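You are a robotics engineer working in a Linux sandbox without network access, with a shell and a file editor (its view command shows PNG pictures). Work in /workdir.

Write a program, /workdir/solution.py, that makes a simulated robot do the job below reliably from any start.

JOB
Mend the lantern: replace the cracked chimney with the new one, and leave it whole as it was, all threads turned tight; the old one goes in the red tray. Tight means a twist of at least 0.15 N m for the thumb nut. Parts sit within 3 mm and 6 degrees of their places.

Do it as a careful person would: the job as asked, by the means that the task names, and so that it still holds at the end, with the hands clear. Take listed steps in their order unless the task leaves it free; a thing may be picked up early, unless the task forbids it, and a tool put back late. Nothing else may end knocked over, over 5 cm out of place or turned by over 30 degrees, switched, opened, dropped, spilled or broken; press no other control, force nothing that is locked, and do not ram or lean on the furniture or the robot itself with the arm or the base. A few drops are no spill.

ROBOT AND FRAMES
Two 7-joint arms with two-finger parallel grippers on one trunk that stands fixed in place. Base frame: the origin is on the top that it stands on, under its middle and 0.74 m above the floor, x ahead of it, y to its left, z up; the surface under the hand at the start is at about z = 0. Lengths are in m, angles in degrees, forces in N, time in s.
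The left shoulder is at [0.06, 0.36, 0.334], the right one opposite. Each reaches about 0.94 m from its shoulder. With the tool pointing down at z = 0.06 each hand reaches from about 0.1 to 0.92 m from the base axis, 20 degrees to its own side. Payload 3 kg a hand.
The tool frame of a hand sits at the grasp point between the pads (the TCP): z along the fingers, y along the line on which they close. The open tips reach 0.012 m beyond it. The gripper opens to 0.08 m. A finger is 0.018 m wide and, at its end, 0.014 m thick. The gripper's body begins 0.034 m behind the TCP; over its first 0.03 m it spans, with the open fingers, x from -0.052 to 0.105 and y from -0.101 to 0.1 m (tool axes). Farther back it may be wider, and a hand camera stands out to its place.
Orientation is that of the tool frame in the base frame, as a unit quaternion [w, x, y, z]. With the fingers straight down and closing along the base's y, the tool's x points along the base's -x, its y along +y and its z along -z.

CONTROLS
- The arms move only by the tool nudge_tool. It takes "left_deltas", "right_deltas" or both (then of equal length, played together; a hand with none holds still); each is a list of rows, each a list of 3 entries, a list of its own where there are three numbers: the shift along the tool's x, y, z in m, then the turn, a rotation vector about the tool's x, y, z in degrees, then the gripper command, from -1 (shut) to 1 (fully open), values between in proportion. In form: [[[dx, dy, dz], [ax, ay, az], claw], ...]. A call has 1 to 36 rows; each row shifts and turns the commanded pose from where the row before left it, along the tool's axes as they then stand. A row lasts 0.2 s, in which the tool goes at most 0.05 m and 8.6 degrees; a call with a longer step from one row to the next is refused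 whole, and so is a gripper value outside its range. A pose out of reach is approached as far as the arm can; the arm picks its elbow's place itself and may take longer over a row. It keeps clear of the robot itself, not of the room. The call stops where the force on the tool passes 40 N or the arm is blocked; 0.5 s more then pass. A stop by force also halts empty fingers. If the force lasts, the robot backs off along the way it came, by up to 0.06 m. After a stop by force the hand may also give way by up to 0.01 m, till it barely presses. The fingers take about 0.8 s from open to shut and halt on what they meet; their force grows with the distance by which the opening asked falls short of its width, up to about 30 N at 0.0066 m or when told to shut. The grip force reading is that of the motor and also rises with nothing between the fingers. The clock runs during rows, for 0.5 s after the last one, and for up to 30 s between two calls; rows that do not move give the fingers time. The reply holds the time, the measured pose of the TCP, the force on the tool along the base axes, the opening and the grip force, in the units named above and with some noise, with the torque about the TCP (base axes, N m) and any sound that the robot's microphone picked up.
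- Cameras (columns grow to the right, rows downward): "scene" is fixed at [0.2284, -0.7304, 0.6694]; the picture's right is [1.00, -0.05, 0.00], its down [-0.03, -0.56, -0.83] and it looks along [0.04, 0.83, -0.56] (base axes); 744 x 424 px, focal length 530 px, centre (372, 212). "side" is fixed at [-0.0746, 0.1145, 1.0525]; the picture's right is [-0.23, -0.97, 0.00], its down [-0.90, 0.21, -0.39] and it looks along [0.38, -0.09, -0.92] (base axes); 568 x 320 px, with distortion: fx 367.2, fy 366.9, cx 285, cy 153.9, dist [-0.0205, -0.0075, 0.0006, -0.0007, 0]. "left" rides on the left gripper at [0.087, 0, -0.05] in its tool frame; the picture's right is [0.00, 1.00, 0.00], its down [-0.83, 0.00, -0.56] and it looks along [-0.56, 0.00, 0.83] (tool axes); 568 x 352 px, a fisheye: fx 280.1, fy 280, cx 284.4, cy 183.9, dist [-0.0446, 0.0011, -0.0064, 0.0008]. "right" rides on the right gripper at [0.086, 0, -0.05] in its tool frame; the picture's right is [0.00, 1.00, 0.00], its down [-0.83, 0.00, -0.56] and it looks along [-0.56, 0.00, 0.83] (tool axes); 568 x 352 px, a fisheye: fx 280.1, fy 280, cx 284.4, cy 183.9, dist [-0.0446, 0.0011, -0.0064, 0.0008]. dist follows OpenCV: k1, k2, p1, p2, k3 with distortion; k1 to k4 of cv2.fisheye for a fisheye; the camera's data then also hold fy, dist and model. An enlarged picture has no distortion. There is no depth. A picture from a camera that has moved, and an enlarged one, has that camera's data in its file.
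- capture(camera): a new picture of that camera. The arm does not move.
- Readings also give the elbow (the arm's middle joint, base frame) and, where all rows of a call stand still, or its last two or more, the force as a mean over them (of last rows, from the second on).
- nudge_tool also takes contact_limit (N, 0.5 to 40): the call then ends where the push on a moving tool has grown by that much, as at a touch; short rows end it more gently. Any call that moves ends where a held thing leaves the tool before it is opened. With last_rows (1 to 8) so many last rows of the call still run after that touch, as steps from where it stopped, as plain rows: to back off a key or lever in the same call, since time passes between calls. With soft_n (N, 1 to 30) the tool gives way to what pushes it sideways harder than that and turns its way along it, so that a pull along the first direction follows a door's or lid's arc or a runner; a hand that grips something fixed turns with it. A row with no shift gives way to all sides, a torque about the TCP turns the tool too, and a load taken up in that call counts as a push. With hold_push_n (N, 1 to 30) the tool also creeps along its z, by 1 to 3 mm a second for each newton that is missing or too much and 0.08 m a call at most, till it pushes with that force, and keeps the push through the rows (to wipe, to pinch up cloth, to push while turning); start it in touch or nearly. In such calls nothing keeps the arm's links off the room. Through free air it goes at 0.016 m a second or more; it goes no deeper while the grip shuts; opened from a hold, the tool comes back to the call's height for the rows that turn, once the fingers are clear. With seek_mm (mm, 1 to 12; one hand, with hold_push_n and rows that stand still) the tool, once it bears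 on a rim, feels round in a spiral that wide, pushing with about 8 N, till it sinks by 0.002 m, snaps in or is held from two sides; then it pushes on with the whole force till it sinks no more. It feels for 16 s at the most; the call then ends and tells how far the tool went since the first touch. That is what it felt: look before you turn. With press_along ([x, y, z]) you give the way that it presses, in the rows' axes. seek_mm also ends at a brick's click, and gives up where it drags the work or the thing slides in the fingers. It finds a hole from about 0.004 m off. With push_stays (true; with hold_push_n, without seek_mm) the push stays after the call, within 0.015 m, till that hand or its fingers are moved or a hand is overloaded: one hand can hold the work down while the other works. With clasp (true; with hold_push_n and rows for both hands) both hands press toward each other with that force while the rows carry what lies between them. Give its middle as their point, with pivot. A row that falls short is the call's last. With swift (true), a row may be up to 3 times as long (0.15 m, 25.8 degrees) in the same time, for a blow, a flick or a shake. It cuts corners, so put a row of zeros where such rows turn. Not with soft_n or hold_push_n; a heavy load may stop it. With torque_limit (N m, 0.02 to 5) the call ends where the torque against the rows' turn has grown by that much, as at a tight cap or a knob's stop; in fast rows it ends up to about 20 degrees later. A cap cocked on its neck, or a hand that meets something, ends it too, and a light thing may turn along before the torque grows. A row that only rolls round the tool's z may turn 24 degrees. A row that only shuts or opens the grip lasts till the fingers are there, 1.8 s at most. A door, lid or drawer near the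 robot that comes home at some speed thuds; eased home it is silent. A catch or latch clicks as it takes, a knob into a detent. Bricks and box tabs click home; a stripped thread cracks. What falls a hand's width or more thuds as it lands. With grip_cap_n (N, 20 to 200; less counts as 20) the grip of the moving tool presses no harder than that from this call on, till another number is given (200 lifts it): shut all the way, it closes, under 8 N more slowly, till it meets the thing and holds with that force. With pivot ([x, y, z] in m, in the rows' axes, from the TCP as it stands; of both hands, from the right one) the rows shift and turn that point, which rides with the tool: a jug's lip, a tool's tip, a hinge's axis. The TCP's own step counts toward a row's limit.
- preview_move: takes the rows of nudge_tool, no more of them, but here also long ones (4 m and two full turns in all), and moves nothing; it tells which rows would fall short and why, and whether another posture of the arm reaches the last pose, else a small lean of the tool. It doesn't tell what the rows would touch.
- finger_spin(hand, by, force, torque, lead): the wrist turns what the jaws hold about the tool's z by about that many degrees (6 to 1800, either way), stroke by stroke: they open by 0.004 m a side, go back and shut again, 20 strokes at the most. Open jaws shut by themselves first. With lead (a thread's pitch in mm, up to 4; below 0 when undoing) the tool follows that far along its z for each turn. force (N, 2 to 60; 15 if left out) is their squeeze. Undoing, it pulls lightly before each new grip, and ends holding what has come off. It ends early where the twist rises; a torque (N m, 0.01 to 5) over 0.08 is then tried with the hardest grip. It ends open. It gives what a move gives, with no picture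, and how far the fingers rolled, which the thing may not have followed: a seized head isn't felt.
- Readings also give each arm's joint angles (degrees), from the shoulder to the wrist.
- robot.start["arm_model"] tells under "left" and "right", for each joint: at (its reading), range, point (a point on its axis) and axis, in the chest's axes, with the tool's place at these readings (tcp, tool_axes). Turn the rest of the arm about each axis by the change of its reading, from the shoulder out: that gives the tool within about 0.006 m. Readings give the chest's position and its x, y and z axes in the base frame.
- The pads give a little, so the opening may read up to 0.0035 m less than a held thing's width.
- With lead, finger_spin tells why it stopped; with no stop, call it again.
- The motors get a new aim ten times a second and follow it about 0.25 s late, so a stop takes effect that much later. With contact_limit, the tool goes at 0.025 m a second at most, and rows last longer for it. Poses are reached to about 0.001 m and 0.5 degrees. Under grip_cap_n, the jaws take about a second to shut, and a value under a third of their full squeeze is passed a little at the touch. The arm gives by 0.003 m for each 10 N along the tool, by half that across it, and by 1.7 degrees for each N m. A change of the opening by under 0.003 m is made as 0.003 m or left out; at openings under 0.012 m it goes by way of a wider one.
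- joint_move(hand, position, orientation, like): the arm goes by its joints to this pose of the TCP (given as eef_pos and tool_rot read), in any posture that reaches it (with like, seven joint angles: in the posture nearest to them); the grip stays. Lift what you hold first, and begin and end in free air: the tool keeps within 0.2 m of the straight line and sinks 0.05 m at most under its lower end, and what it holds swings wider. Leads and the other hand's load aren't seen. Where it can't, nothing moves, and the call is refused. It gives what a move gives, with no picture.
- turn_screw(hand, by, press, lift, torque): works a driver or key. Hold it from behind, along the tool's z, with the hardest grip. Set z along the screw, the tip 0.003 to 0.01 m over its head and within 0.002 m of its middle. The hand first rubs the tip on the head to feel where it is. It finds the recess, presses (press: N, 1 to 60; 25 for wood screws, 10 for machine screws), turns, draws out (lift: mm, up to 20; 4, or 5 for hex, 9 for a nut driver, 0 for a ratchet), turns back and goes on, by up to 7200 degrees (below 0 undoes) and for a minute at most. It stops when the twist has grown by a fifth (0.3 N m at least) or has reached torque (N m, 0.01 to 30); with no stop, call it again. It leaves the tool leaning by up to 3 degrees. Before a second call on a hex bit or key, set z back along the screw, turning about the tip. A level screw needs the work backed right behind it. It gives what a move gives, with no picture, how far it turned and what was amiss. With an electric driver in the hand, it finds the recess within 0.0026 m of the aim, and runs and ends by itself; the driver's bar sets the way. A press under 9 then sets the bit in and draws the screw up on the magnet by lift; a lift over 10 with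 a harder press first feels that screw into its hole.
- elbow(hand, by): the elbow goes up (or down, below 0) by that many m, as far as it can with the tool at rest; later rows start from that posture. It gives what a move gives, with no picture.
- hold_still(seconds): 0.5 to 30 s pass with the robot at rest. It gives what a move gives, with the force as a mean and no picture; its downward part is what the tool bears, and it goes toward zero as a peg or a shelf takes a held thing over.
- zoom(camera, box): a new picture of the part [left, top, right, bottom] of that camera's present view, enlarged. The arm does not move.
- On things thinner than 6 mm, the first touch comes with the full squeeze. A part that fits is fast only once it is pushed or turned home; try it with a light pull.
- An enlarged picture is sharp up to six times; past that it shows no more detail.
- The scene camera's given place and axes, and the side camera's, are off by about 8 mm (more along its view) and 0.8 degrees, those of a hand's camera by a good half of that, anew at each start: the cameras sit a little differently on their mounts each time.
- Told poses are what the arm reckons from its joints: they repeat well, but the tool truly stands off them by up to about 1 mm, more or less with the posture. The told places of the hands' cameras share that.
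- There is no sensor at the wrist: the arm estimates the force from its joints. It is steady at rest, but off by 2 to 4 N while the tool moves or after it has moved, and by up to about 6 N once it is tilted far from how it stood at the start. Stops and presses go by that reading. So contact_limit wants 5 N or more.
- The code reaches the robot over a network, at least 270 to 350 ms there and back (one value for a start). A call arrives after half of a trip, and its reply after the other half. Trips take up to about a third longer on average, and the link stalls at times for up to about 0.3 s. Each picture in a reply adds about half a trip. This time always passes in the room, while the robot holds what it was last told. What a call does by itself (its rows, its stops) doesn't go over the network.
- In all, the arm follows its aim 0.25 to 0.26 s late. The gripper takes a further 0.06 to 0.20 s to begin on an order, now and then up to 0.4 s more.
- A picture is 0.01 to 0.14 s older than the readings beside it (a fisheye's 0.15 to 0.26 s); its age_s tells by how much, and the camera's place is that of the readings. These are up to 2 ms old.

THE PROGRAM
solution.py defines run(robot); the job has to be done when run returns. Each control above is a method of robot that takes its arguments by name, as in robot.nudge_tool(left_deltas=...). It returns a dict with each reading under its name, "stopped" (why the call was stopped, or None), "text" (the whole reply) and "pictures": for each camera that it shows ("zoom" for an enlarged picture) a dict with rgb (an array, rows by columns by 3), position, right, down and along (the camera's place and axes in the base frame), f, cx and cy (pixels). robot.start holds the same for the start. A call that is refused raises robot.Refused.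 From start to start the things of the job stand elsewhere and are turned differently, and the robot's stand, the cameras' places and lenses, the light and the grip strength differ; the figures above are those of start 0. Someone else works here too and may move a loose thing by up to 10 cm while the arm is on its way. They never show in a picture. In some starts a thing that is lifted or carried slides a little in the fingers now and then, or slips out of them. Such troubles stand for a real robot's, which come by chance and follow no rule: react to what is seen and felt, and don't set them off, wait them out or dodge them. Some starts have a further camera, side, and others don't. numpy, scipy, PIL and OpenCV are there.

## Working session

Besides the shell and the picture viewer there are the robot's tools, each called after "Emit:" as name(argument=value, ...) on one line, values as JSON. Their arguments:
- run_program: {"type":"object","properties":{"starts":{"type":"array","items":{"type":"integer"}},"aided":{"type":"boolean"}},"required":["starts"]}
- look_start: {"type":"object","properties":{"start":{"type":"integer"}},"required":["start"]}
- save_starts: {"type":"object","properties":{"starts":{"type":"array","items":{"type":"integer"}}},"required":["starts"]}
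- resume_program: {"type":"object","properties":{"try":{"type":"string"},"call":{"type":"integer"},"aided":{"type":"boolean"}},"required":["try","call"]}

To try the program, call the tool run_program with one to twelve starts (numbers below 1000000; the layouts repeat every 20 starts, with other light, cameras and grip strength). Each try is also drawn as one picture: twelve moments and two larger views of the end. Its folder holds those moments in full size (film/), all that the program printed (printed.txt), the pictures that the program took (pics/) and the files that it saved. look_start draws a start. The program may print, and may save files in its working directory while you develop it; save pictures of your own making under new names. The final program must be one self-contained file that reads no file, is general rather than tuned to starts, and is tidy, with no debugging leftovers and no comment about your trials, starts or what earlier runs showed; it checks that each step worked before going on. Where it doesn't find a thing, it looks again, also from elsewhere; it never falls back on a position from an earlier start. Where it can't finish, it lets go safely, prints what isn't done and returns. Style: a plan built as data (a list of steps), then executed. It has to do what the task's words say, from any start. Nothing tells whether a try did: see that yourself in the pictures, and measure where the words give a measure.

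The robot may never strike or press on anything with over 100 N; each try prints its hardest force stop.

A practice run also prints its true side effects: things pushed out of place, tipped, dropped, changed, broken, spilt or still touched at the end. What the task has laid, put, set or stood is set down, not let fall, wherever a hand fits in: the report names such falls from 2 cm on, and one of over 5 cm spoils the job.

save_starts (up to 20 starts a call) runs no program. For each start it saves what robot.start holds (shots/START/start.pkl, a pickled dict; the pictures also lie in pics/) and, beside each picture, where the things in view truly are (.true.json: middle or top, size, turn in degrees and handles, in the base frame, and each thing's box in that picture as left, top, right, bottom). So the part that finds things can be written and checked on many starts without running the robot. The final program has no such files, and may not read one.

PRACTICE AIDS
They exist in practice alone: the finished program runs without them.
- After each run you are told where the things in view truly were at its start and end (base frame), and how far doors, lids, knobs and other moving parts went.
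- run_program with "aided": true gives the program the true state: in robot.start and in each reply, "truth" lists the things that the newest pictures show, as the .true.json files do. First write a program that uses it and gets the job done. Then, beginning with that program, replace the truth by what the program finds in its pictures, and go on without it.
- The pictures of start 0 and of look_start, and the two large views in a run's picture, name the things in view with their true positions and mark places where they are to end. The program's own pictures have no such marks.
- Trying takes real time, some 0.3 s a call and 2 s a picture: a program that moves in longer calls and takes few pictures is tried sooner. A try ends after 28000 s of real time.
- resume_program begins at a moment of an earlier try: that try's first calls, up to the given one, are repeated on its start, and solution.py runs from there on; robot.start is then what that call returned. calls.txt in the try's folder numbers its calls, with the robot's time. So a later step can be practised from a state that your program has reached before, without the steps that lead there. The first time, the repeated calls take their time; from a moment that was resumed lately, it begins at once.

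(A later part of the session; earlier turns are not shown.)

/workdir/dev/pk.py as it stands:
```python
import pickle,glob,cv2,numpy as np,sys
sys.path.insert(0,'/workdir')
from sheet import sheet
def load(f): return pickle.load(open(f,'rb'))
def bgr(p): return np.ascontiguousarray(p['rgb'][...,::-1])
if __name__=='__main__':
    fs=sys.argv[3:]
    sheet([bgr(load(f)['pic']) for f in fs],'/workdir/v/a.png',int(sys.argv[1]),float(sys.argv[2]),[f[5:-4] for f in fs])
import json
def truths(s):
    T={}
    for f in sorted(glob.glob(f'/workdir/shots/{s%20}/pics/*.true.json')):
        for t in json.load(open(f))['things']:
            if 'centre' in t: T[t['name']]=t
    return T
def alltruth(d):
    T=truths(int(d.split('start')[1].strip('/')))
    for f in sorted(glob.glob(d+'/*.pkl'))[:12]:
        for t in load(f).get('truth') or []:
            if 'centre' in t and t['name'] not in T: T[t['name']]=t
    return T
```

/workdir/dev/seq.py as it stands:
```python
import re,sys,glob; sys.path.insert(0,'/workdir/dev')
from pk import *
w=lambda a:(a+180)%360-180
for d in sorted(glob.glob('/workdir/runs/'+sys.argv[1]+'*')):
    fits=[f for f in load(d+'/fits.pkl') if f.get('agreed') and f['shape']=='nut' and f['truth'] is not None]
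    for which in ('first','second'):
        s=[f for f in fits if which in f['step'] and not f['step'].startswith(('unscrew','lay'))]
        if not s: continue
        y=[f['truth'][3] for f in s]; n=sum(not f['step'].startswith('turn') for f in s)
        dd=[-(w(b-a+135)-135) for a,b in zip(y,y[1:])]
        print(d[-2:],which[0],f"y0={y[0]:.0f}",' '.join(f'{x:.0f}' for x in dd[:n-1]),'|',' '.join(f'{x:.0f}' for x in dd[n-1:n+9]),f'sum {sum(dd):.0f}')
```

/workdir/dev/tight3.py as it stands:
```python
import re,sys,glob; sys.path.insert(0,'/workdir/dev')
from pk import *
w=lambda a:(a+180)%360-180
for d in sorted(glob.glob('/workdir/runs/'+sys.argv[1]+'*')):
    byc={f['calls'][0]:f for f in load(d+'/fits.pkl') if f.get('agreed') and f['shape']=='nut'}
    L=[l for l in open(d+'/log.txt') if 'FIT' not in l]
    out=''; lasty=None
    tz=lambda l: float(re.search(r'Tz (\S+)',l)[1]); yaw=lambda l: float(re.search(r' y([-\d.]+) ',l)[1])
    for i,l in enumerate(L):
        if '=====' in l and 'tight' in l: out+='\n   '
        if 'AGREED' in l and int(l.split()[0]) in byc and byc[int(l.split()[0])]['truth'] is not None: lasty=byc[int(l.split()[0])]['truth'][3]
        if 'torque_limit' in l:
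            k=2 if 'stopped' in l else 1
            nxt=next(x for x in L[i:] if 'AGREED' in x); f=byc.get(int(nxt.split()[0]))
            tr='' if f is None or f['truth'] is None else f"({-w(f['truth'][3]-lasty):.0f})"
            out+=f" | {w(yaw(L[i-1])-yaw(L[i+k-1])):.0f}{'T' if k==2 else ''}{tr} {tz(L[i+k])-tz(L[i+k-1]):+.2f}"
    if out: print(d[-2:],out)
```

Emit:
run_program(starts=[76,77,78,79,80,81,82,83,84,85,86,87], aided=true)

```text
start 76: the program ran to its end; ended at 1351 s after 643 calls; force stops 0; side effects: none; picture: runs/038_start76/film.png
truly, at the start (base frame, m): lantern foot middle [0.209, 0.04, 0.077], turned -76.0 degrees; new chimney middle [0.35, -0.26, 0.067], turned -79.0 degrees; lantern hood middle [0.209, 0.04, 0.179], turned -76.0 degrees; thumb nut middle [0.196, 0.094, 0.153], turned -76.0 degrees; thumb nut middle [0.222, -0.015, 0.153], turned -76.0 degrees; cracked chimney middle [0.209, 0.04, 0.08], turned -76.0 degrees; red tray top [0.329, 0.277, 0.005], turned -81.0 degrees; lantern leaflet middle [0.595, -0.07, 0.133], turned -86.0 degrees; red tray middle [0.329, 0.277, 0.015], turned -81.0 degrees; spares tray middle [0.315, -0.236, 0.006], turned -79.0 degrees
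truly, at the end (base frame, m): lantern foot middle [0.205, 0.039, 0.077], turned -82.0 degrees; new chimney middle [0.205, 0.04, 0.08], turned -10.0 degrees; lantern hood middle [0.205, 0.039, 0.179], turned -82.0 degrees; thumb nut middle [0.197, 0.095, 0.153], turned -149.0 degrees; thumb nut middle [0.212, -0.016, 0.153], turned -2.0 degrees; cracked chimney middle [0.33, 0.28, 0.067], turned -103.0 degrees; red tray top [0.329, 0.277, 0.005], turned -81.0 degrees; blender speed dial middle [0.497, 0.8, 0.27], turned to 0.0 degrees (shut 0.0, open 120.0); breakfast plate middle [0.345, 0.78, 0.196], turned 0.0 degrees; blender middle [0.59, 0.8, 0.26], turned -90.0 degrees
truly, parts that move: blender speed dial turns from 0 (shut) to 120 (open) degrees: 0 at the start, 0 to 0 on the way, 0 at the end
start the first thumb nut on its stud: the fingers did not close on the first thumb nut
The second thumb nut bears 0.31 N m.
The first thumb nut bears 0.29 N m.
The lantern is mended.

start 77: the program ran to its end; ended at 1411 s after 672 calls; force stops 0; side effects: none; picture: runs/038_start77/film.png
truly, at the start (base frame, m): lantern foot middle [0.579, 0.01, 0.077], turned 114.0 degrees; new chimney middle [0.419, 0.319, 0.067], turned 76.0 degrees; lantern hood middle [0.579, 0.01, 0.179], turned 114.0 degrees; thumb nut middle [0.602, -0.041, 0.153], turned 114.0 degrees; thumb nut middle [0.557, 0.061, 0.153], turned 114.0 degrees; cracked chimney middle [0.579, 0.01, 0.08], turned 114.0 degrees; red tray top [0.432, -0.233, 0.005], turned 115.0 degrees; spares tray middle [0.441, 0.283, 0.006], turned 76.0 degrees; red tray middle [0.432, -0.233, 0.015], turned 115.0 degrees
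truly, at the end (base frame, m): lantern foot middle [0.572, 0.016, 0.077], turned 109.0 degrees; new chimney middle [0.572, 0.016, 0.08], turned 22.0 degrees; lantern hood middle [0.572, 0.015, 0.179], turned 109.0 degrees; thumb nut middle [0.59, -0.037, 0.153], turned -175.0 degrees; thumb nut middle [0.553, 0.069, 0.153], turned 5.0 degrees; cracked chimney middle [0.431, -0.228, 0.067], turned 100.0 degrees; red tray top [0.432, -0.233, 0.005], turned 115.0 degrees; blender jug middle [0.16, -0.725, 0.438], turned 90.0 degrees; blender speed dial middle [0.253, -0.75, 0.27], turned to 0.0 degrees (shut 0.0, open 120.0); breakfast plate middle [0.405, -0.73, 0.196], turned -180.0 degrees; blender middle [0.16, -0.75, 0.26], turned 90.0 degrees; blender plug middle [0.017, -0.67, 0.28], turned 90.0 degrees; blender cord middle [0.046, -0.686, 0.205]
truly, parts that move: blender speed dial turns from 0 (shut) to 120 (open) degrees: 0 at the start, 0 to 0 on the way, 0 at the end
start the first thumb nut on its stud: the first thumb nut does not meet its stud
start the first thumb nut on its stud: the spot is not bare
start the first thumb nut on its stud: the first thumb nut has left the fingers
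The second thumb nut bears 0.42 N m.
The first thumb nut bears 0.36 N m.
The lantern is mended.

start 78: the program ran to its end; ended at 1555 s after 712 calls; force stops 0; side effects: none; picture: runs/038_start78/film.png
truly, at the start (base frame, m): lantern foot middle [0.442, -0.095, 0.077], turned 89.0 degrees; new chimney middle [0.416, 0.23, 0.067], turned 76.0 degrees; lantern hood middle [0.442, -0.095, 0.179], turned 89.0 degrees; thumb nut middle [0.441, -0.151, 0.153], turned 89.0 degrees; thumb nut middle [0.443, -0.039, 0.153], turned 89.0 degrees; cracked chimney middle [0.442, -0.095, 0.08], turned 89.0 degrees; red tray top [0.341, -0.318, 0.005], turned 82.0 degrees; spares tray middle [0.438, 0.194, 0.006], turned 76.0 degrees; red tray middle [0.341, -0.318, 0.015], turned 82.0 degrees
truly, at the end (base frame, m): lantern foot middle [0.439, -0.095, 0.077], turned 91.0 degrees; new chimney middle [0.438, -0.094, 0.08], turned 38.0 degrees; lantern hood middle [0.439, -0.094, 0.179], turned 90.0 degrees; thumb nut middle [0.44, -0.151, 0.153], turned 166.0 degrees; thumb nut middle [0.438, -0.039, 0.153], turned 23.0 degrees; cracked chimney middle [0.342, -0.317, 0.067], turned 89.0 degrees; red tray top [0.341, -0.318, 0.005], turned 82.0 degrees; breakfast plate middle [0.405, -0.83, 0.196], turned -180.0 degrees; blender middle [0.16, -0.85, 0.26], turned 90.0 degrees
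start the first thumb nut on its stud: the first thumb nut has left the fingers
start the first thumb nut on its stud: the first thumb nut is not seen where it should be
start the first thumb nut on its stud: the right arm was stopped: stopped in row 4 (right hand): the held thing left the tool; the commanded pose is now the measured one
The second thumb nut bears 0.46 N m.
The first thumb nut bears 0.41 N m.
The lantern is mended.

start 79: the program ran to its end; ended at 1289 s after 647 calls; force stops 0; side effects: none; picture: runs/038_start79/film.png
truly, at the start (base frame, m): lantern foot middle [0.512, -0.117, 0.077], turned 119.0 degrees; new chimney middle [0.412, 0.122, 0.067], turned 90.0 degrees; lantern hood middle [0.512, -0.117, 0.179], turned 119.0 degrees; thumb nut middle [0.539, -0.166, 0.153], turned 119.0 degrees; thumb nut middle [0.485, -0.068, 0.153], turned 119.0 degrees; cracked chimney middle [0.512, -0.117, 0.08], turned 119.0 degrees; red tray top [0.436, -0.351, 0.005], turned 101.0 degrees; spares tray middle [0.442, 0.092, 0.006], turned 90.0 degrees; red tray middle [0.436, -0.351, 0.015], turned 101.0 degrees; lantern leaflet middle [0.214, -0.021, 0.133], turned 87.0 degrees
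truly, at the end (base frame, m): lantern foot middle [0.51, -0.115, 0.077], turned 121.0 degrees; new chimney middle [0.51, -0.115, 0.08], turned 77.0 degrees; lantern hood middle [0.51, -0.115, 0.179], turned 121.0 degrees; thumb nut middle [0.539, -0.163, 0.153], turned 16.0 degrees; thumb nut middle [0.481, -0.068, 0.153], turned 21.0 degrees; cracked chimney middle [0.44, -0.351, 0.067], turned 83.0 degrees; red tray top [0.436, -0.351, 0.005], turned 101.0 degrees
truly, parts that move: blender speed dial turns from 0 (shut) to 120 (open) degrees: 0 at the start, 0 to 0 on the way, 0 at the end
start the second thumb nut on its stud: the second thumb nut has left the fingers
The second thumb nut bears 0.32 N m.
The first thumb nut bears 0.31 N m.
The lantern is mended.

start 80: the program ran to its end; ended at 3482 s after 2088 calls; force stops 0; side effects: none; picture: runs/038_start80/film.png
truly, at the start (base frame, m): lantern foot middle [0.21, 0.037, 0.077], turned -95.0 degrees; new chimney middle [0.341, -0.267, 0.067], turned -102.0 degrees; lantern hood middle [0.21, 0.037, 0.179], turned -95.0 degrees; thumb nut middle [0.214, 0.092, 0.153], turned -95.0 degrees; thumb nut middle [0.205, -0.019, 0.153], turned -95.0 degrees; cracked chimney middle [0.21, 0.037, 0.08], turned -95.0 degrees; red tray top [0.363, 0.279, 0.005], turned -105.0 degrees; lantern leaflet middle [0.595, -0.075, 0.133], turned -93.0 degrees; spares tray middle [0.318, -0.231, 0.006], turned -102.0 degrees
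truly, at the end (base frame, m): lantern foot middle [0.209, 0.033, 0.077], turned -101.0 degrees; new chimney middle [0.21, 0.034, 0.08], turned -129.0 degrees; lantern hood middle [0.21, 0.033, 0.179], turned -101.0 degrees; thumb nut middle [0.22, 0.088, 0.153], turned 156.0 degrees; thumb nut middle [0.198, -0.022, 0.153], turned 133.0 degrees; cracked chimney middle [0.363, 0.28, 0.067], turned -39.0 degrees; red tray top [0.363, 0.279, 0.005], turned -105.0 degrees; blender speed dial middle [0.497, 0.8, 0.27], turned to 0.0 degrees (shut 0.0, open 120.0); breakfast plate middle [0.345, 0.78, 0.196], turned 0.0 degrees; blender middle [0.59, 0.8, 0.26], turned -90.0 degrees
truly, parts that move: blender speed dial turns from 0 (shut) to 120 (open) degrees: 0 at the start, 0 to 0 on the way, 0 at the end
stand the cracked chimney in the red tray: the cracked chimney rests 13 mm off its height
put the hood back on: the fingers did not close on the hood
turn the second thumb nut tight: the second thumb nut does not get tight
turn the second thumb nut tight: the second thumb nut does not get tight
turn the second thumb nut tight: the second thumb nut does not get tight
turn the second thumb nut tight: the second thumb nut does not get tight
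turn the second thumb nut tight: the second thumb nut does not get tight
turn the second thumb nut tight: the second thumb nut does not get tight
The second thumb nut bears 0.24 N m.
The first thumb nut bears 0.28 N m.
The lantern is mended.

start 81: the program ran to its end; ended at 1285 s after 643 calls; force stops 0; side effects: none; picture: runs/038_start81/film.png
truly, at the start (base frame, m): lantern foot middle [0.403, 0.014, 0.077], turned 72.0 degrees; new chimney middle [0.4, 0.274, 0.067], turned 94.0 degrees; lantern hood middle [0.403, 0.014, 0.179], turned 72.0 degrees; thumb nut middle [0.385, -0.039, 0.153], turned 72.0 degrees; thumb nut middle [0.42, 0.067, 0.153], turned 72.0 degrees; cracked chimney middle [0.403, 0.014, 0.08], turned 72.0 degrees; red tray top [0.415, -0.243, 0.005], turned 91.0 degrees; red tray middle [0.415, -0.243, 0.015], turned 91.0 degrees; spares tray middle [0.432, 0.247, 0.006], turned 94.0 degrees; lantern leaflet middle [0.192, -0.058, 0.133], turned 85.0 degrees
truly, at the end (base frame, m): lantern foot middle [0.393, 0.016, 0.077], turned 80.0 degrees; new chimney middle [0.392, 0.016, 0.08], turned 90.0 degrees; lantern hood middle [0.393, 0.015, 0.179], turned 81.0 degrees; thumb nut middle [0.384, -0.039, 0.153], turned -23.0 degrees; thumb nut middle [0.403, 0.072, 0.153], turned -53.0 degrees; cracked chimney middle [0.414, -0.243, 0.067], turned 30.0 degrees; red tray top [0.415, -0.243, 0.005], turned 91.0 degrees; breakfast plate middle [0.405, -0.78, 0.196], turned 180.0 degrees; blender middle [0.16, -0.8, 0.26], turned 90.0 degrees
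start the first thumb nut on its stud: the fingers did not close on the first thumb nut
The second thumb nut bears 0.35 N m.
The first thumb nut bears 0.33 N m.
The lantern is mended.

start 82: the program ran to its end; ended at 1239 s after 606 calls; force stops 0; side effects: none; picture: runs/038_start82/film.png
truly, at the start (base frame, m): lantern foot middle [0.575, -0.105, 0.077], turned 58.0 degrees; new chimney middle [0.396, 0.235, 0.067], turned 79.0 degrees; lantern hood middle [0.575, -0.105, 0.179], turned 58.0 degrees; thumb nut middle [0.545, -0.152, 0.153], turned 58.0 degrees; thumb nut middle [0.605, -0.058, 0.153], turned 58.0 degrees; cracked chimney middle [0.575, -0.105, 0.08], turned 58.0 degrees; red tray top [0.385, -0.3, 0.005], turned 87.0 degrees; red tray middle [0.385, -0.3, 0.015], turned 87.0 degrees
truly, at the end (base frame, m): lantern foot middle [0.575, -0.102, 0.077], turned 58.0 degrees; new chimney middle [0.575, -0.103, 0.08], turned 58.0 degrees; lantern hood middle [0.575, -0.103, 0.179], turned 58.0 degrees; thumb nut middle [0.546, -0.15, 0.153], turned -45.0 degrees; thumb nut middle [0.604, -0.054, 0.153], turned 139.0 degrees; cracked chimney middle [0.39, -0.298, 0.067], turned 21.0 degrees; red tray top [0.385, -0.3, 0.005], turned 87.0 degrees; breakfast plate middle [0.405, -0.83, 0.196], turned -180.0 degrees
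The second thumb nut bears 0.43 N m.
The first thumb nut bears 0.36 N m.
The lantern is mended.

start 83: the program ran to its end; ended at 1292 s after 604 calls; force stops 1, the hardest at 40 N; side effects: none; picture: runs/038_start83/film.png
truly, at the start (base frame, m): lantern foot middle [0.329, 0.024, 0.077], turned -88.0 degrees; new chimney middle [0.362, -0.263, 0.067], turned -97.0 degrees; lantern hood middle [0.329, 0.024, 0.179], turned -88.0 degrees; thumb nut middle [0.327, 0.08, 0.153], turned -88.0 degrees; thumb nut middle [0.331, -0.032, 0.153], turned -88.0 degrees; cracked chimney middle [0.329, 0.024, 0.08], turned -88.0 degrees; red tray top [0.31, 0.281, 0.005], turned -70.0 degrees; lantern leaflet middle [0.609, -0.003, 0.133], turned -76.0 degrees; spares tray middle [0.335, -0.23, 0.006], turned -97.0 degrees
truly, at the end (base frame, m): lantern foot middle [0.33, 0.027, 0.077], turned -91.0 degrees; new chimney middle [0.331, 0.027, 0.08], turned -33.0 degrees; lantern hood middle [0.331, 0.027, 0.179], turned -90.0 degrees; thumb nut middle [0.33, 0.083, 0.153], turned -16.0 degrees; thumb nut middle [0.329, -0.029, 0.153], turned 105.0 degrees; cracked chimney middle [0.309, 0.283, 0.067], turned -102.0 degrees; red tray top [0.31, 0.281, 0.005], turned -70.0 degrees; breakfast plate middle [0.345, 0.78, 0.196], turned 0.0 degrees; blender middle [0.59, 0.8, 0.26], turned -90.0 degrees
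truly, parts that move: blender speed dial turns from 0 (shut) to 120 (open) degrees: 0 at the start, 0 to 0 on the way, 0 at the end
start the second thumb nut on its stud: the fingers did not close on the second thumb nut
The second thumb nut bears 0.32 N m.
The first thumb nut bears 0.35 N m.
The lantern is mended.

start 84: the program ran to its end; ended at 1210 s after 599 calls; force stops 0; side effects: none; picture: runs/038_start84/film.png
truly, at the start (base frame, m): lantern foot middle [0.308, 0.038, 0.077], turned -119.0 degrees; new chimney middle [0.308, -0.207, 0.067], turned -92.0 degrees; lantern hood middle [0.308, 0.038, 0.179], turned -119.0 degrees; thumb nut middle [0.335, 0.087, 0.153], turned -119.0 degrees; thumb nut middle [0.281, -0.011, 0.153], turned -119.0 degrees; cracked chimney middle [0.308, 0.038, 0.08], turned -119.0 degrees; red tray top [0.277, 0.324, 0.005], turned -85.0 degrees; lantern leaflet middle [0.529, 0.047, 0.133], turned -82.0 degrees; red tray middle [0.277, 0.324, 0.015], turned -85.0 degrees; blender plug middle [0.683, 0.77, 0.28], turned -90.0 degrees
truly, at the end (base frame, m): lantern foot middle [0.305, 0.038, 0.077], turned -115.0 degrees; new chimney middle [0.305, 0.038, 0.08], turned -130.0 degrees; lantern hood middle [0.305, 0.038, 0.179], turned -115.0 degrees; thumb nut middle [0.329, 0.089, 0.153], turned 140.0 degrees; thumb nut middle [0.281, -0.012, 0.153], turned 139.0 degrees; cracked chimney middle [0.276, 0.329, 0.067], turned -27.0 degrees; red tray top [0.277, 0.324, 0.005], turned -85.0 degrees; blender speed dial middle [0.447, 0.85, 0.27], turned to 0.0 degrees (shut 0.0, open 120.0); breakfast plate middle [0.295, 0.83, 0.196], turned 0.0 degrees; blender middle [0.54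, 0.85, 0.26], turned -90.0 degrees
truly, parts that move: blender speed dial turns from 0 (shut) to 120 (open) degrees: 0 at the start, 0 to 0 on the way, 0 at the end
The second thumb nut bears 0.43 N m.
The first thumb nut bears 0.47 N m.
The lantern is mended.

start 85: the program ran to its end; ended at 1284 s after 637 calls; force stops 0; side effects: none; picture: runs/038_start85/film.png
truly, at the start (base frame, m): lantern foot middle [0.471, 0.141, 0.077], turned 162.0 degrees; new chimney middle [0.172, -0.012, 0.067], turned -180.0 degrees; lantern hood middle [0.471, 0.141, 0.179], turned 162.0 degrees; thumb nut middle [0.524, 0.124, 0.153], turned 162.0 degrees; thumb nut middle [0.417, 0.159, 0.153], turned 162.0 degrees; cracked chimney middle [0.471, 0.141, 0.08], turned 162.0 degrees; red tray top [0.727, 0.002, 0.005], turned -173.0 degrees; red tray middle [0.727, 0.002, 0.015], turned -173.0 degrees; lantern leaflet middle [0.383, -0.244, 0.133], turned -166.0 degrees
truly, at the end (base frame, m): lantern foot middle [0.465, 0.141, 0.077], turned 169.0 degrees; new chimney middle [0.465, 0.14, 0.08], turned -109.0 degrees; lantern hood middle [0.466, 0.14, 0.179], turned 169.0 degrees; thumb nut middle [0.52, 0.13, 0.153], turned 67.0 degrees; thumb nut middle [0.41, 0.152, 0.153], turned 67.0 degrees; cracked chimney middle [0.728, 0.004, 0.067], turned 110.0 degrees; red tray top [0.727, 0.002, 0.005], turned -173.0 degrees
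put the hood back on: the fingers did not close on the hood
The second thumb nut bears 0.25 N m.
The first thumb nut bears 0.32 N m.
The lantern is mended.

start 86: the program ran to its end; ended at 1599 s after 881 calls; force stops 0; side effects: none; picture: runs/038_start86/film.png
truly, at the start (base frame, m): lantern foot middle [0.499, 0.107, 0.077], turned 156.0 degrees; new chimney middle [0.212, 0.004, 0.067], turned -157.0 degrees; lantern hood middle [0.499, 0.107, 0.179], turned 156.0 degrees; thumb nut middle [0.551, 0.085, 0.153], turned 156.0 degrees; thumb nut middle [0.448, 0.13, 0.153], turned 156.0 degrees; cracked chimney middle [0.499, 0.107, 0.08], turned 156.0 degrees; red tray top [0.716, 0.038, 0.005], turned -156.0 degrees; lantern leaflet middle [0.491, -0.239, 0.133], turned 174.0 degrees; red tray middle [0.716, 0.038, 0.015], turned -156.0 degrees
truly, at the end (base frame, m): lantern foot middle [0.492, 0.097, 0.077], turned 166.0 degrees; new chimney middle [0.493, 0.096, 0.08], turned -93.0 degrees; lantern hood middle [0.493, 0.096, 0.179], turned 165.0 degrees; thumb nut middle [0.547, 0.083, 0.153], turned 65.0 degrees; thumb nut middle [0.438, 0.11, 0.153], turned 161.0 degrees; cracked chimney middle [0.717, 0.034, 0.067], turned 145.0 degrees; red tray top [0.716, 0.038, 0.005], turned -156.0 degrees
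The second thumb nut bears 0.30 N m.
turn the first thumb nut tight: the first thumb nut does not get tight
The first thumb nut bears 0.23 N m.
The lantern is mended.

start 87: the program ran to its end; ended at 1345 s after 664 calls; force stops 0; side effects: none; picture: runs/038_start87/film.png
truly, at the start (base frame, m): lantern foot middle [0.181, 0.045, 0.077], turned -89.0 degrees; new chimney middle [0.326, -0.31, 0.067], turned -105.0 degrees; lantern hood middle [0.181, 0.045, 0.179], turned -89.0 degrees; thumb nut middle [0.18, 0.101, 0.153], turned -89.0 degrees; thumb nut middle [0.182, -0.011, 0.153], turned -89.0 degrees; cracked chimney middle [0.181, 0.045, 0.08], turned -89.0 degrees; red tray top [0.323, 0.298, 0.005], turned -68.0 degrees; lantern leaflet middle [0.591, -0.017, 0.133], turned -86.0 degrees
truly, at the end (base frame, m): lantern foot middle [0.172, 0.045, 0.077], turned -88.0 degrees; new chimney middle [0.171, 0.044, 0.08], turned -116.0 degrees; lantern hood middle [0.171, 0.045, 0.179], turned -89.0 degrees; thumb nut middle [0.17, 0.101, 0.153], turned 164.0 degrees; thumb nut middle [0.173, -0.011, 0.153], turned -3.0 degrees; cracked chimney middle [0.322, 0.301, 0.067], turned -101.0 degrees; red tray top [0.323, 0.298, 0.005], turned -68.0 degrees; blender jug middle [0.59, 0.775, 0.438], turned -90.0 degrees; blender speed dial middle [0.497, 0.8, 0.27], turned to 0.0 degrees (shut 0.0, open 120.0); breakfast plate middle [0.345, 0.78, 0.196], turned 0.0 degrees; blender middle [0.59, 0.8, 0.26], turned -90.0 degrees
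truly, parts that move: blender speed dial turns from 0 (shut) to 120 (open) degrees: 0 at the start, 0 to 0 on the way, 0 at the end
The second thumb nut bears 0.34 N m.
The first thumb nut bears 0.37 N m.
The lantern is mended.
```

```bash
cd /workdir; python3 dev/seq.py 038 | cut -c1-220; python3 dev/tight3.py 038 | cut -c1-260 | head -40
```

```text
76 f y0=141 182 182 182 181 181 180 181 180 180 180 | 2 91 90 90 8 -0 sum 2090
76 s y0=-78 182 181 180 180 181 180 180 179 181 | 89 90 90 90 89 11 1 sum 2084
77 f y0=-72 181 181 180 181 180 180 180 180 180 181 | -0 89 89 89 12 -0 sum 2083
77 s y0=110 181 180 180 180 181 180 180 179 181 | 89 90 90 90 89 14 1 sum 2085
78 f y0=-58 182 181 180 180 181 180 181 180 179 181 | -0 89 40 90 54 1 -0 -0 sum 2079
78 s y0=88 180 181 179 181 180 180 180 180 179 180 | 90 90 90 12 -0 sum 2082
79 f y0=-56 181 181 181 180 181 180 180 180 180 180 | 1 89 90 89 10 -0 sum 2083
79 s y0=-60 180 179 181 180 180 180 180 179 181 179 | 63 88 89 40 5 -0 -0 -0 -0 -0 sum 2084
80 f y0=84 182 179 180 180 181 180 181 180 180 180 | 1 58 37 87 22 50 28 -0 1 -0 sum 2088
80 s y0=83 181 180 181 180 181 180 180 181 180 180 180 | 89 22 -0 -0 -0 -0 -0 -0 -0 1 sum 2108
81 f y0=-135 180 180 180 181 180 180 180 180 180 180 | 2 176 88 12 -0 -1 1 -0 -1 sum 2078
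81 s y0=-101 180 180 181 179 180 181 180 180 180 179 180 | 90 14 -0 -0 sum 2084
82 f y0=62 183 182 181 181 180 180 180 181 180 180 | 1 89 89 90 6 -0 sum 2083
82 s y0=-122 180 180 181 181 180 180 180 179 181 | 36 90 87 90 90 66 2 sum 2083
83 f y0=-89 181 180 180 181 180 180 180 181 179 180 181 | -0 24 79 1 sum 2087
83 s y0=30 181 180 180 180 181 180 180 179 181 180 | 89 90 95 9 -0 sum 2085
84 f y0=64 180 181 181 180 180 181 180 180 180 180 | -0 29 90 39 52 70 1 sum 2084
84 s y0=64 181 181 180 180 181 180 180 180 180 180 | 90 90 89 12 2 sum 2086
85 f y0=-12 181 180 181 180 180 180 180 180 180 | 1 89 90 70 90 90 29 -0 sum 2081
85 s y0=-11 180 181 180 180 181 180 180 180 179 181 | 18 91 90 77 4 1 sum 2083
86 f y0=76 185 183 180 181 180 180 181 179 | 1 88 89 55 86 95 92 90 30 -0 sum 2075
86 s y0=-18 180 181 180 180 181 180 180 180 180 180 | 90 66 89 33 2 sum 2082
87 f y0=90 180 180 181 179 180 181 179 179 180 | 6 42 79 20 92 92 90 36 10 -0 sum 2086
87 s y0=-76 182 181 182 183 180 181 180 180 180 180 | 90 90 90 10 1 -0 sum 2090
76 
    | 90(89) +0.12 | 90(90) -0.07 | 90(90) -0.22 | 90(90) +0.08 | 89(89) -0.24 | 17T(11) -0.31 | 18T(1) -0.30
    | 90(91) -0.01 | 90(90) +0.03 | 90(90) -0.21 | 17T(8) -0.28 | 17T(-0) -0.29
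77 
    | 90(89) +0.02 | 90(90) +0.03 | 90(90) +0.02 | 90(90) +0.01 | 90(89) -0.14 | 18T(14) -0.42 | 22T(1) -0.37
    | 90(89) +0.01 | 90(89) -0.02 | 89(89) -0.13 | 17T(12) -0.36 | 18T(-0) -0.34
78 
    | 90(90) +0.00 | 90(90) +0.00 | 90(90) -0.11 | 17T(12) -0.46 | 24T(-0) -0.26
    | 90(89) +0.01 | 40T(40) -0.01 | 90(90) -0.02 | 70T(54) -0.41 | 17T(1) -0.22 | 18T(-0) -0.22 | 17T(-0) -0.29
79 
    | 62T(63) +0.03 | 90(88) -0.17 | 90(89) -0.06 | 43T(40) -0.21 | 22T(5) -0.32 | 23T(-0) -0.22 | 18T(-0) -0.21 | 18T(-0) -0.12 | 26T(-0) -0.22 | 26T(-0) -0.24
    | 90(89) -0.06 | 90(90) -0.03 | 90(89) -0.10 | 18T(10) -0.30 | 18T(-0) -0.31
80 
    | 90(89) -0.01 | 26T(22) -0.34 | 33T(-0) -0.22 | 18T(-0) -0.10 | 18T(-0) -0.07 | 18T(-0) -0.01 | 18T(-0) -0.01 | 18T(-0) +0.06 | 18T(-0) -0.07 | 89(1) -0.26 | 18T(1) +0.04 | 39T(-0) -0.21 | 18T(-0) -0.13 | 18T(-0) -0.02 | 18T(-0) -0.08 | 18T(-0) -0.09 | 18
    | 58T(58) -0.03 | 35T(37) +0.01 | 90(87) -0.03 | 22T(22) +0.00 | 48T(50) +0.01 | 49T(28) -0.19 | 21T(-0) -0.26 | 20T(1) -0.20 | 22T(-0) -0.14 | 22T(-0) -0.16 | 21T(-0) -0.14 | 21T(1) -0.17 | 21T(-0) -0.28
81 
    | 90(90) -0.04 | 19T(14) -0.35 | 17T(-0) -0.22 | 18T(-0) -0.24
    | 90(88) -0.07 | 17T(12) -0.33 | 21T(-0) -0.21 | 22T(-1) -0.21 | 20T(1) -0.20 | 25T(-0) -0.20 | 22T(-1) -0.29
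82 
    | 37T(36) +0.03 | 90(90) +0.02 | 88T(87) +0.01 | 90(90) +0.03 | 90(90) +0.02 | 73T(66) -0.43 | 17T(2) -0.40
    | 90(89) -0.05 | 90(89) +0.04 | 93T(90) -0.20 | 17T(6) -0.36 | 17T(-0) -0.24
83 
    | 90(89) -0.05 | 90(90) -0.01 | 95T(95) -0.12 | 18T(9) -0.32 | 24T(-0) -0.26
    | 25T(24) +0.00 | 80T(79) -0.35 | 26T(1) -0.24
84 
    | 90(90) -0.06 | 90(90) -0.01 | 90(89) -0.17 | 18T(12) -0.43 | 26T(2) -0.25
    | 29T(29) +0.00 | 90(90) -0.09 | 40T(39) -0.01 | 52T(52) +0.00 | 75T(70) -0.29 | 17T(1) -0.47
85 
    | 18T(18) +0.03 | 90(91) -0.01 | 90(90) -0.04 | 87T(77) -0.15 | 17T(4) -0.23 | 85T(1) -0.25
    | 90(89) +0.03 | 90(90) -0.02 | 71T(70) -0.01 | 90(90) -0.02 | 90(90) -0.02 | 49T(29) -0.28 | 19T(-0) -0.32
86 
    | 90(90) -0.07 | 66T(66) +0.03 | 90(89) +0.06 | 42T(33) -0.27 | 18T(2) -0.30
    | 90(88) +0.03 | 90(89) +0.03 | 55T(55) +0.03 | 84T(86) +0.02 | 90(95) -0.03 | 90(92) +0.04 | 90(90) +0.03 | 33T(30) -0.32 | 18T(-0) -0.10 | 18T(-0) -0.10 | 18T(-0) -0.10 | 18T(-0) -0.04 | 18T(-0) -0.10 | 18T(-0) -0.04 | 18T(-0) -0.17 | 18T(-0) -0.07 | 18T
87 
    | 90(90) -0.08 | 90(90) +0.02 | 90(90) -0.15 | 17T(10) -0.20 | 19T(1) -0.25 | 18T(-0) -0.34
    | 43T(42) +0.00 | 79T(79) +0.03 | 21T(20) +0.01 | 90(92) +0.02 | 90(92) -0.03 | 90(90) -0.01 | 36T(36) -0.15 | 17T(10) -0.27 | 17T(-0) -0.37
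```

```bash
cd /workdir && grep -n "STEP\|TROUBLE" runs/038_start80/log.txt | cut -c1-150 | tail -22; cat lg.sh
```

```text
327: 256  546.9 TROUBLE the cracked chimney rests 13 mm off its height
401: 322  688.6 TROUBLE the hood is not seen where it should be
405: 325  692.6 TROUBLE the fingers did not close on the hood
414: 331  704.9 TROUBLE the hood is not seen there
890: 733 1441.4 TROUBLE the second thumb nut does not get tight
1138: 949 1768.8 TROUBLE the second thumb nut does not get tight
1385:1164 2084.0 TROUBLE the second thumb nut does not get tight
1642:1389 2413.1 TROUBLE the second thumb nut does not get tight
1896:1613 2742.2 TROUBLE the second thumb nut does not get tight
2145:1831 3068.5 TROUBLE the second thumb nut does not get tight
#!/bin/bash
# lg.sh run from to [width]  (call numbers); of several FIT lines of one picture only the best is shown
awk -v a=$2 -v b=$3 '$1>=a && $1<=b' runs/$1/log.txt | awk '
function flush(){ if(best!="") print best; best=""; bq=-1; pic="" }
$3=="FIT"{ q=substr($7,3)+0; if($6!=pic) flush(); pic=$6; if(q>bq){bq=q;best=$0}; next }
{ flush(); print } END{flush()}' | sed -E 's/\{"(left|right) joints allow[^}]*\}//; s/; the commanded pose is now the measured one//; s/stopped in row/STOP/; s/the force on the tool changed by as much as was asked/touch/; s/\{.contact_limit.: ([0-9]+)\}/cl\1/; s/\{.grip_cap_n.: ([0-9]+)\}/cap\1/; s/, /,/g; s/ +/ /g; s/,0\.0,0\.0\]/]/g; s/nudge //; s/ Tz [-0-9.]+//; s/moved \[[^]]*\] //' | cut -c1-${4:-170}
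```

```bash
cd /workdir && awk '$1>=530 && $1<=600' runs/038_start80/log.txt | grep -v "FIT\|AGREED" | sed -E 's/, /,/g; s/ +/ /g; s/stopped in row/STOP/; s/; the commanded pose is now the measured one//; s/nudge //' | cut -c1-190 | head -60
```

```text
 530 1133.0 l 1 d[-0.5,-0.1,-0.3] [195.9,-16.6,162.1] y-53.4 j7=2.1 F [-3.1,-1.3,-1.9] Tz 0.08 gap 0.0318 0.1 {"left joints allow a turn about the tool's z of": [220.0,-140.0],'head pan,tilt
 530 1133.0 ===== turn the second thumb nut tight
 531 1134.5 l 1 d[0.0,0.0,0.0] {'grip_cap_n': 200} [195.6,-16.7,162.0] y-53.5 j7=2.1 F [-4.1,-2.1,-1.7] Tz 0.11 gap 0.0228 27.5 {"left joints allow a turn about the tool's z of": [220.0,-140
 532 1141.4 l 30 {'torque_limit': 0.24} [196.3,-17.1,161.7] y-143.4 j7=-81.7 F [0.8,-2.1,-0.5] Tz 0.0 gap 0.0228 27.6 {"left joints allow a turn about the tool's z of": [130.0,-230.0],'head 
 533 1143.6 l 1 d[0.0,0.0,0.0] [196.3,-17.1,161.7] y-143.4 j7=-81.7 F [-3.4,-2.2,-0.6] Tz -0.01 gap 0.0318 0.1 {"left joints allow a turn about the tool's z of": [130.0,-230.0],'head pan,til
 534 1144.6 l 1 d[0.0,0.0,0.0] [196.3,-17.1,161.7] y-143.4 j7=-81.7 F [-3.4,-2.2,-0.5] Tz -0.01 gap 0.0318 0.1 {"left joints allow a turn about the tool's z of": [130.0,-230.0],'head pan,til
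 536 1146.9 l 4 [195.7,-17.0,161.8] y-53.0 j7=3.8 F [-2.8,-1.2,-0.9] Tz -0.01 gap 0.0318 0.0 {"left joints allow a turn about the tool's z of": [220.0,-140.0],'head pan,tilt': [1.9,65.1]} 
 538 1149.0 l 1 d[0.0,0.0,0.0] {'grip_cap_n': 200} [195.6,-17.0,161.8] y-53.2 j7=3.5 F [-2.9,-1.2,-1.0] Tz -0.06 gap 0.0228 28.1 {"left joints allow a turn about the tool's z of": [220.0,-14
 539 1151.7 l 30 {'torque_limit': 0.24} [195.7,-16.8,161.8] y-71.2 j7=-13.1 F [-2.5,-0.5,-1.2] Tz -0.17 gap 0.0228 28.1 STOP 7 (left hand): the torque grew by the amount asked {"left joints 
 540 1153.8 l 6 [195.8,-16.6,161.8] y-79.3 j7=-20.7 F [-5.1,-0.1,-0.2] Tz 0.32 gap 0.0228 28.8 {"left joints allow a turn about the tool's z of": [190.0,-170.0],'head pan,tilt': [1.9,65.1]} 
 541 1155.1 l 1 d[0.0,0.0,0.0] [195.7,-16.6,161.7] y-79.9 j7=-21.2 F [-4.9,-0.5,-0.5] Tz -0.02 gap 0.0318 0.0 {"left joints allow a turn about the tool's z of": [190.0,-170.0],'head pan,tilt
 542 1157.6 l 8 [195.9,-16.6,161.5] y-143.2 j7=-81.2 F [-3.3,-1.3,-2.1] Tz -0.02 gap 0.0318 0.0 {"left joints allow a turn about the tool's z of": [130.0,-230.0],'head pan,tilt': [1.9,65.1]}
 544 1159.8 l 4 [195.9,-16.3,161.3] y-52.7 j7=3.9 F [-4.0,0.1,-2.4] Tz -0.05 gap 0.0318 0.1 {"left joints allow a turn about the tool's z of": [220.0,-140.0],'head pan,tilt': [1.9,65.1]} 
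 546 1161.5 l 1 d[-0.2,-0.5,0.3] [195.7,-17.4,162.3] y-53.1 j7=3.6 F [-4.0,-0.4,-2.7] Tz -0.04 gap 0.0318 0.2 {"left joints allow a turn about the tool's z of": [220.0,-140.0],'head pan,tilt
 547 1162.7 l 1 d[0.0,0.0,0.0] {'grip_cap_n': 200} [195.8,-17.3,162.2] y-53.1 j7=3.7 F [-4.0,-0.5,-2.5] Tz -0.01 gap 0.023 28.1 {"left joints allow a turn about the tool's z of": [220.0,-140
 548 1166.4 l 30 {'torque_limit': 0.24} [195.8,-16.9,162.2] y-78.0 j7=-19.4 F [-4.5,0.2,-2.4] Tz -0.15 gap 0.0228 28.2 STOP 10 (left hand): the torque grew by the amount asked {"left joints 
 549 1168.4 l 6 [196.1,-16.4,162.0] y-86.3 j7=-27.3 F [-3.6,-0.7,-2.3] Tz 0.26 gap 0.0231 27.8 {"left joints allow a turn about the tool's z of": [190.0,-170.0],'head pan,tilt': [1.9,65.1]} 
 550 1170.2 l 1 d[0.0,0.0,0.0] [196.0,-16.4,162.0] y-86.9 j7=-27.8 F [-3.5,-0.8,-2.4] Tz 0.04 gap 0.0321 0.0 {"left joints allow a turn about the tool's z of": [190.0,-170.0],'head pan,tilt'
 551 1172.7 l 8 [195.9,-16.6,161.7] y-143.4 j7=-81.6 F [-3.2,-0.2,-2.3] Tz 0.01 gap 0.0321 0.0 {"left joints allow a turn about the tool's z of": [130.0,-230.0],'head pan,tilt': [1.9,65.1]} 
 553 1174.9 l 4 [196.4,-16.2,161.9] y-52.5 j7=4.7 F [-3.0,-1.7,-2.8] Tz -0.02 gap 0.0321 0.2 {"left joints allow a turn about the tool's z of": [220.0,-140.0],'head pan,tilt': [1.9,65.1]} 
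 555 1176.5 l 1 d[-0.6,-0.4,-0.1] [194.9,-17.4,162.4] y-53.0 j7=4.5 F [-2.4,-0.8,-3.0] Tz -0.01 gap 0.0321 0.0 {"left joints allow a turn about the tool's z of": [220.0,-140.0],'head pan,til
 556 1177.7 l 1 d[0.3,0.2,-0.4] [196.0,-17.4,161.0] y-53.0 j7=4.6 F [-3.4,-0.9,-2.6] Tz -0.05 gap 0.0321 0.0 {"left joints allow a turn about the tool's z of": [220.0,-140.0],'head pan,tilt'
 557 1178.7 l 1 d[-0.3,0.3,0.5] [195.5,-16.5,161.8] y-53.0 j7=4.4 F [-3.6,-1.5,-2.2] Tz 0.01 gap 0.0321 0.2 {"left joints allow a turn about the tool's z of": [220.0,-140.0],'head pan,tilt':
 558 1180.0 l 1 d[0.0,0.0,0.0] {'grip_cap_n': 200} [195.4,-16.7,162.7] y-53.0 j7=4.3 F [-4.2,-2.6,-2.5] Tz -0.05 gap 0.0228 27.8 {"left joints allow a turn about the tool's z of": [220.0,-14
 559 1181.3 l 30 {'torque_limit': 0.24} [195.5,-16.7,162.7] y-54.6 j7=2.8 F [-3.5,-1.2,-2.1] Tz -0.07 gap 0.023 28.0 STOP 3 (left hand): the torque grew by the amount asked {"left joints all
 560 1183.3 l 6 [195.6,-16.4,162.7] y-70.6 j7=-12.2 F [-4.1,-1.0,-0.3] Tz 0.22 gap 0.0228 27.8 {"left joints allow a turn about the tool's z of": [200.0,-160.0],'head pan,tilt': [1.9,65.1]} 
 561 1184.6 l 1 d[0.0,0.0,0.0] [195.6,-16.3,162.6] y-70.6 j7=-12.2 F [-3.8,-1.2,-0.6] Tz 0.12 gap 0.0318 0.1 {"left joints allow a turn about the tool's z of": [200.0,-160.0],'head pan,tilt'
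 562 1187.5 l 10 [195.7,-16.5,162.3] y-143.2 j7=-81.1 F [-4.5,-0.4,-1.9] Tz -0.04 gap 0.0318 0.1 {"left joints allow a turn about the tool's z of": [130.0,-230.0],'head pan,tilt': [1.9,65.1]
 564 1189.8 l 4 [195.6,-16.9,162.9] y-52.7 j7=4.9 F [-3.9,-0.1,-2.1] Tz 0.05 gap 0.0318 0.2 {"left joints allow a turn about the tool's z of": [220.0,-140.0],'head pan,tilt': [1.9,65.1]} 
 566 1191.7 l 1 d[0.0,0.0,0.0] {'grip_cap_n': 200} [195.5,-16.8,162.8] y-53.0 j7=4.7 F [-3.6,-0.2,-2.3] Tz 0.0 gap 0.0228 28.3 {"left joints allow a turn about the tool's z of": [220.0,-140.
 567 1192.8 l 30 {'torque_limit': 0.24} [195.5,-16.8,162.7] y-53.5 j7=4.2 F [-2.5,-0.9,-1.9] Tz 0.01 gap 0.0228 28.6 STOP 2 (left hand): the torque grew by the amount asked {"left joints all
 568 1194.9 l 6 [195.6,-16.5,162.7] y-71.0 j7=-12.1 F [-1.5,-0.1,-0.7] Tz 0.15 gap 0.0228 28.2 {"left joints allow a turn about the tool's z of": [200.0,-160.0],'head pan,tilt': [1.9,65.1]} 
 569 1196.2 l 1 d[0.0,0.0,0.0] [195.7,-16.4,162.6] y-71.3 j7=-12.4 F [-2.9,-1.8,-0.9] Tz 0.08 gap 0.0326 0.0 {"left joints allow a turn about the tool's z of": [200.0,-160.0],'head pan,tilt'
 570 1198.9 l 9 [195.3,-16.5,162.3] y-143.0 j7=-80.7 F [-4.2,-2.3,-1.7] Tz 0.07 gap 0.0326 0.0 {"left joints allow a turn about the tool's z of": [130.0,-230.0],'head pan,tilt': [1.9,65.1]} 
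 572 1201.1 l 4 [195.6,-17.0,162.9] y-52.8 j7=4.9 F [-3.0,-0.8,-1.3] Tz 0.02 gap 0.0326 0.0 {"left joints allow a turn about the tool's z of": [220.0,-140.0],'head pan,tilt': [1.9,65.1]} 
 574 1203.0 l 1 d[0.0,0.0,0.0] {'grip_cap_n': 200} [195.6,-17.1,162.9] y-53.0 j7=4.8 F [-3.0,-0.6,-1.1] Tz 0.05 gap 0.0228 28.3 {"left joints allow a turn about the tool's z of": [220.0,-140
 575 1204.2 l 30 {'torque_limit': 0.24} [195.6,-17.0,162.7] y-53.5 j7=4.4 F [-3.1,-0.7,-2.1] Tz -0.07 gap 0.0228 28.4 STOP 2 (left hand): the torque grew by the amount asked {"left joints al
 576 1206.2 l 6 [195.8,-16.7,162.7] y-71.2 j7=-12.2 F [-2.1,-0.1,-1.4] Tz 0.23 gap 0.0228 28.1 {"left joints allow a turn about the tool's z of": [200.0,-160.0],'head pan,tilt': [1.9,65.1]} 
 577 1208.0 l 1 d[0.0,0.0,0.0] [195.8,-16.7,162.7] y-71.2 j7=-12.2 F [-2.4,-1.1,-2.2] Tz 0.22 gap 0.0316 0.0 {"left joints allow a turn about the tool's z of": [200.0,-160.0],'head pan,tilt'
 578 1210.7 l 9 [195.4,-16.8,162.4] y-143.3 j7=-80.8 F [-3.6,-0.3,-1.5] Tz 0.1 gap 0.0316 0.0 {"left joints allow a turn about the tool's z of": [130.0,-230.0],'head pan,tilt': [1.9,65.1]} 
 580 1213.0 l 4 [195.9,-16.6,162.7] y-52.9 j7=5.0 F [-3.5,-1.9,-0.8] Tz -0.14 gap 0.0316 0.1 {"left joints allow a turn about the tool's z of": [220.0,-140.0],'head pan,tilt': [1.9,65.1]} 
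 582 1214.7 l 1 d[-0.3,-0.3,-0.6] [195.7,-16.7,162.7] y-53.4 j7=4.5 F [-3.6,-1.9,-1.0] Tz -0.11 gap 0.0316 0.0 {"left joints allow a turn about the tool's z of": [220.0,-140.0],'head pan,til
 583 1215.9 l 1 d[0.0,0.0,0.0] {'grip_cap_n': 200} [195.9,-17.6,162.8] y-53.3 j7=4.8 F [-2.4,0.4,-0.5] Tz -0.01 gap 0.0228 28.1 {"left joints allow a turn about the tool's z of": [220.0,-140
 584 1217.4 l 30 {'torque_limit': 0.24} [195.7,-17.4,162.8] y-57.1 j7=1.3 F [-2.4,-0.7,-1.4] Tz -0.15 gap 0.023 27.7 STOP 3 (left hand): the torque grew by the amount asked {"left joints all
 585 1219.4 l 6 [195.7,-17.2,162.8] y-70.8 j7=-11.6 F [-4.5,0.2,-1.0] Tz 0.07 gap 0.0228 27.9 {"left joints allow a turn about the tool's z of": [200.0,-160.0],'head pan,tilt': [1.9,65.1]} 
 586 1221.1 l 1 d[0.0,0.0,0.0] [195.7,-17.2,162.8] y-70.8 j7=-11.6 F [-4.9,-0.2,-1.4] Tz 0.06 gap 0.0318 0.0 {"left joints allow a turn about the tool's z of": [200.0,-160.0],'head pan,tilt'
 587 1224.0 l 10 [195.4,-17.3,162.4] y-143.0 j7=-80.3 F [-2.4,-0.8,-1.0] Tz -0.13 gap 0.0318 0.0 {"left joints allow a turn about the tool's z of": [130.0,-230.0],'head pan,tilt': [1.9,65.1]
 589 1226.3 l 4 [195.8,-17.1,162.8] y-52.7 j7=5.4 F [-5.0,-1.4,-2.7] Tz -0.09 gap 0.0318 0.0 {"left joints allow a turn about the tool's z of": [220.0,-140.0],'head pan,tilt': [1.9,65.1]} 
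 591 1228.3 l 1 d[0.0,0.0,0.0] {'grip_cap_n': 200} [195.6,-17.2,162.7] y-53.2 j7=5.0 F [-5.7,-2.2,-3.2] Tz -0.06 gap 0.0228 27.6 {"left joints allow a turn about the tool's z of": [220.0,-14
 592 1229.5 l 30 {'torque_limit': 0.24} [195.5,-17.2,162.8] y-53.9 j7=4.4 F [-4.2,-1.9,-2.0] Tz -0.19 gap 0.0228 28.0 STOP 2 (left hand): the torque grew by the amount asked {"left joints al
 593 1231.6 l 6 [195.9,-17.1,162.7] y-71.0 j7=-11.7 F [-2.2,-1.0,-2.1] Tz -0.05 gap 0.0228 28.3 {"left joints allow a turn about the tool's z of": [200.0,-160.0],'head pan,tilt': [1.9,65.1]}
 594 1232.9 l 1 d[0.0,0.0,0.0] [195.9,-17.1,162.7] y-71.0 j7=-11.7 F [-2.6,-1.0,-2.2] Tz 0.01 gap 0.0316 0.0 {"left joints allow a turn about the tool's z of": [200.0,-160.0],'head pan,tilt'
 595 1235.8 l 10 [195.7,-17.1,162.2] y-143.3 j7=-81.2 F [-2.1,-0.8,-1.1] Tz 0.11 gap 0.0316 0.0 {"left joints allow a turn about the tool's z of": [130.0,-230.0],'head pan,tilt': [1.9,65.1]}
 597 1238.0 l 4 [195.8,-16.9,162.5] y-52.6 j7=5.4 F [-3.8,-1.1,-2.2] Tz 0.09 gap 0.0316 0.1 {"left joints allow a turn about the tool's z of": [220.0,-140.0],'head pan,tilt': [1.9,65.1]} 
 599 1239.9 l 1 d[0.0,0.0,0.0] {'grip_cap_n': 200} [195.6,-17.0,162.6] y-53.0 j7=5.0 F [-4.1,-1.2,-2.3] Tz 0.1 gap 0.0228 28.1 {"left joints allow a turn about the tool's z of": [220.0,-140.
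 600 1241.0 l 30 {'torque_limit': 0.24} [195.5,-17.0,162.7] y-53.6 j7=4.6 F [-1.8,-1.0,-0.5] Tz -0.11 gap 0.0228 27.5 STOP 2 (left hand): the torque grew by the amount asked {"left joints al
```

```bash
cd /workdir && cat dev/tight3.py; python3 dev/tight3.py 038 | grep -A2 "^80\|^86" | tr '|' '\n' | awk '{print $1, $2}' | sed -E 's/\(.*\)//' | awk 'NF==2{a[$1]=a[$1]" "$2} END{for(k in a) print k":"a[k]}' | sort -n | cut -c1-420
```

```text
import re,sys,glob; sys.path.insert(0,'/workdir/dev')
from pk import *
w=lambda a:(a+180)%360-180
for d in sorted(glob.glob('/workdir/runs/'+sys.argv[1]+'*')):
    byc={f['calls'][0]:f for f in load(d+'/fits.pkl') if f.get('agreed') and f['shape']=='nut'}
    L=[l for l in open(d+'/log.txt') if 'FIT' not in l]
    out=''; lasty=None
    tz=lambda l: float(re.search(r'Tz (\S+)',l)[1]); yaw=lambda l: float(re.search(r' y([-\d.]+) ',l)[1])
    for i,l in enumerate(L):
        if '=====' in l and 'tight' in l: out+='\n   '
        if 'AGREED' in l and int(l.split()[0]) in byc and byc[int(l.split()[0])]['truth'] is not None: lasty=byc[int(l.split()[0])]['truth'][3]
        if 'torque_limit' in l:
            k=2 if 'stopped' in l else 1
            nxt=next(x for x in L[i:] if 'AGREED' in x); f=byc.get(int(nxt.split()[0]))
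            tr='' if f is None or f['truth'] is None else f"({-w(f['truth'][3]-lasty):.0f})"
            out+=f" | {w(yaw(L[i-1])-yaw(L[i+k-1])):.0f}{'T' if k==2 else ''}{tr} {tz(L[i+k])-tz(L[i+k-1]):+.2f}"
    if out: print(d[-2:],out)
16T: -0.19
17T: -0.14 -0.09 +0.02 -0.09 -0.11 -0.10 -0.04 -0.03 -0.12 -0.12 -0.14 -0.13 -0.10 -0.15 -0.12 -0.11 -0.22 -0.06 -0.17 -0.21 -0.19 +0.04 -0.17
18T: -0.10 -0.07 -0.01 -0.01 +0.06 -0.07 +0.04 -0.13 -0.02 -0.08 -0.09 -0.09 -0.10 -0.12 -0.01 -0.11 -0.11 -0.06 -0.14 -0.11 -0.12 -0.05 +0.02 -0.08 -0.13 -0.13 -0.11 -0.14 -0.10 +0.04 -0.05 +0.02 -0.02 -0.04 -0.07 -0.08 -0.05 -0.13 +0.03 -0.06 -0.08 -0.08 -0.12 -0.01 -0.09 -0.13 -0.04 -0.14 +0.00 -0.07 -0.03 -0.15 -0.10 -0.07 -0.11 -0.02 -0.16 -0.06 -0.11 -0.16 -0.16 -0.08 -0.12 -0.15 -0.11 -0.10 -0.14 -0.07 -0.17 -
19T: -0.13
20T: -0.20
21T: -0.26 -0.14 -0.17 -0.28
22T: +0.00 -0.14 -0.16
26T: -0.34
33T: -0.22 -0.32
35T: -0.23 +0.01
39T: -0.21
40T: -0.19
42T: -0.27
43T: -0.23
48T: +0.01
49T: -0.19
55T: +0.03
58T: -0.03
66T: +0.03
84T: +0.02
89: -0.26 -0.21
90: -0.01 -0.03 -0.07 +0.06 +0.03 +0.03 -0.03 +0.04 +0.03
```

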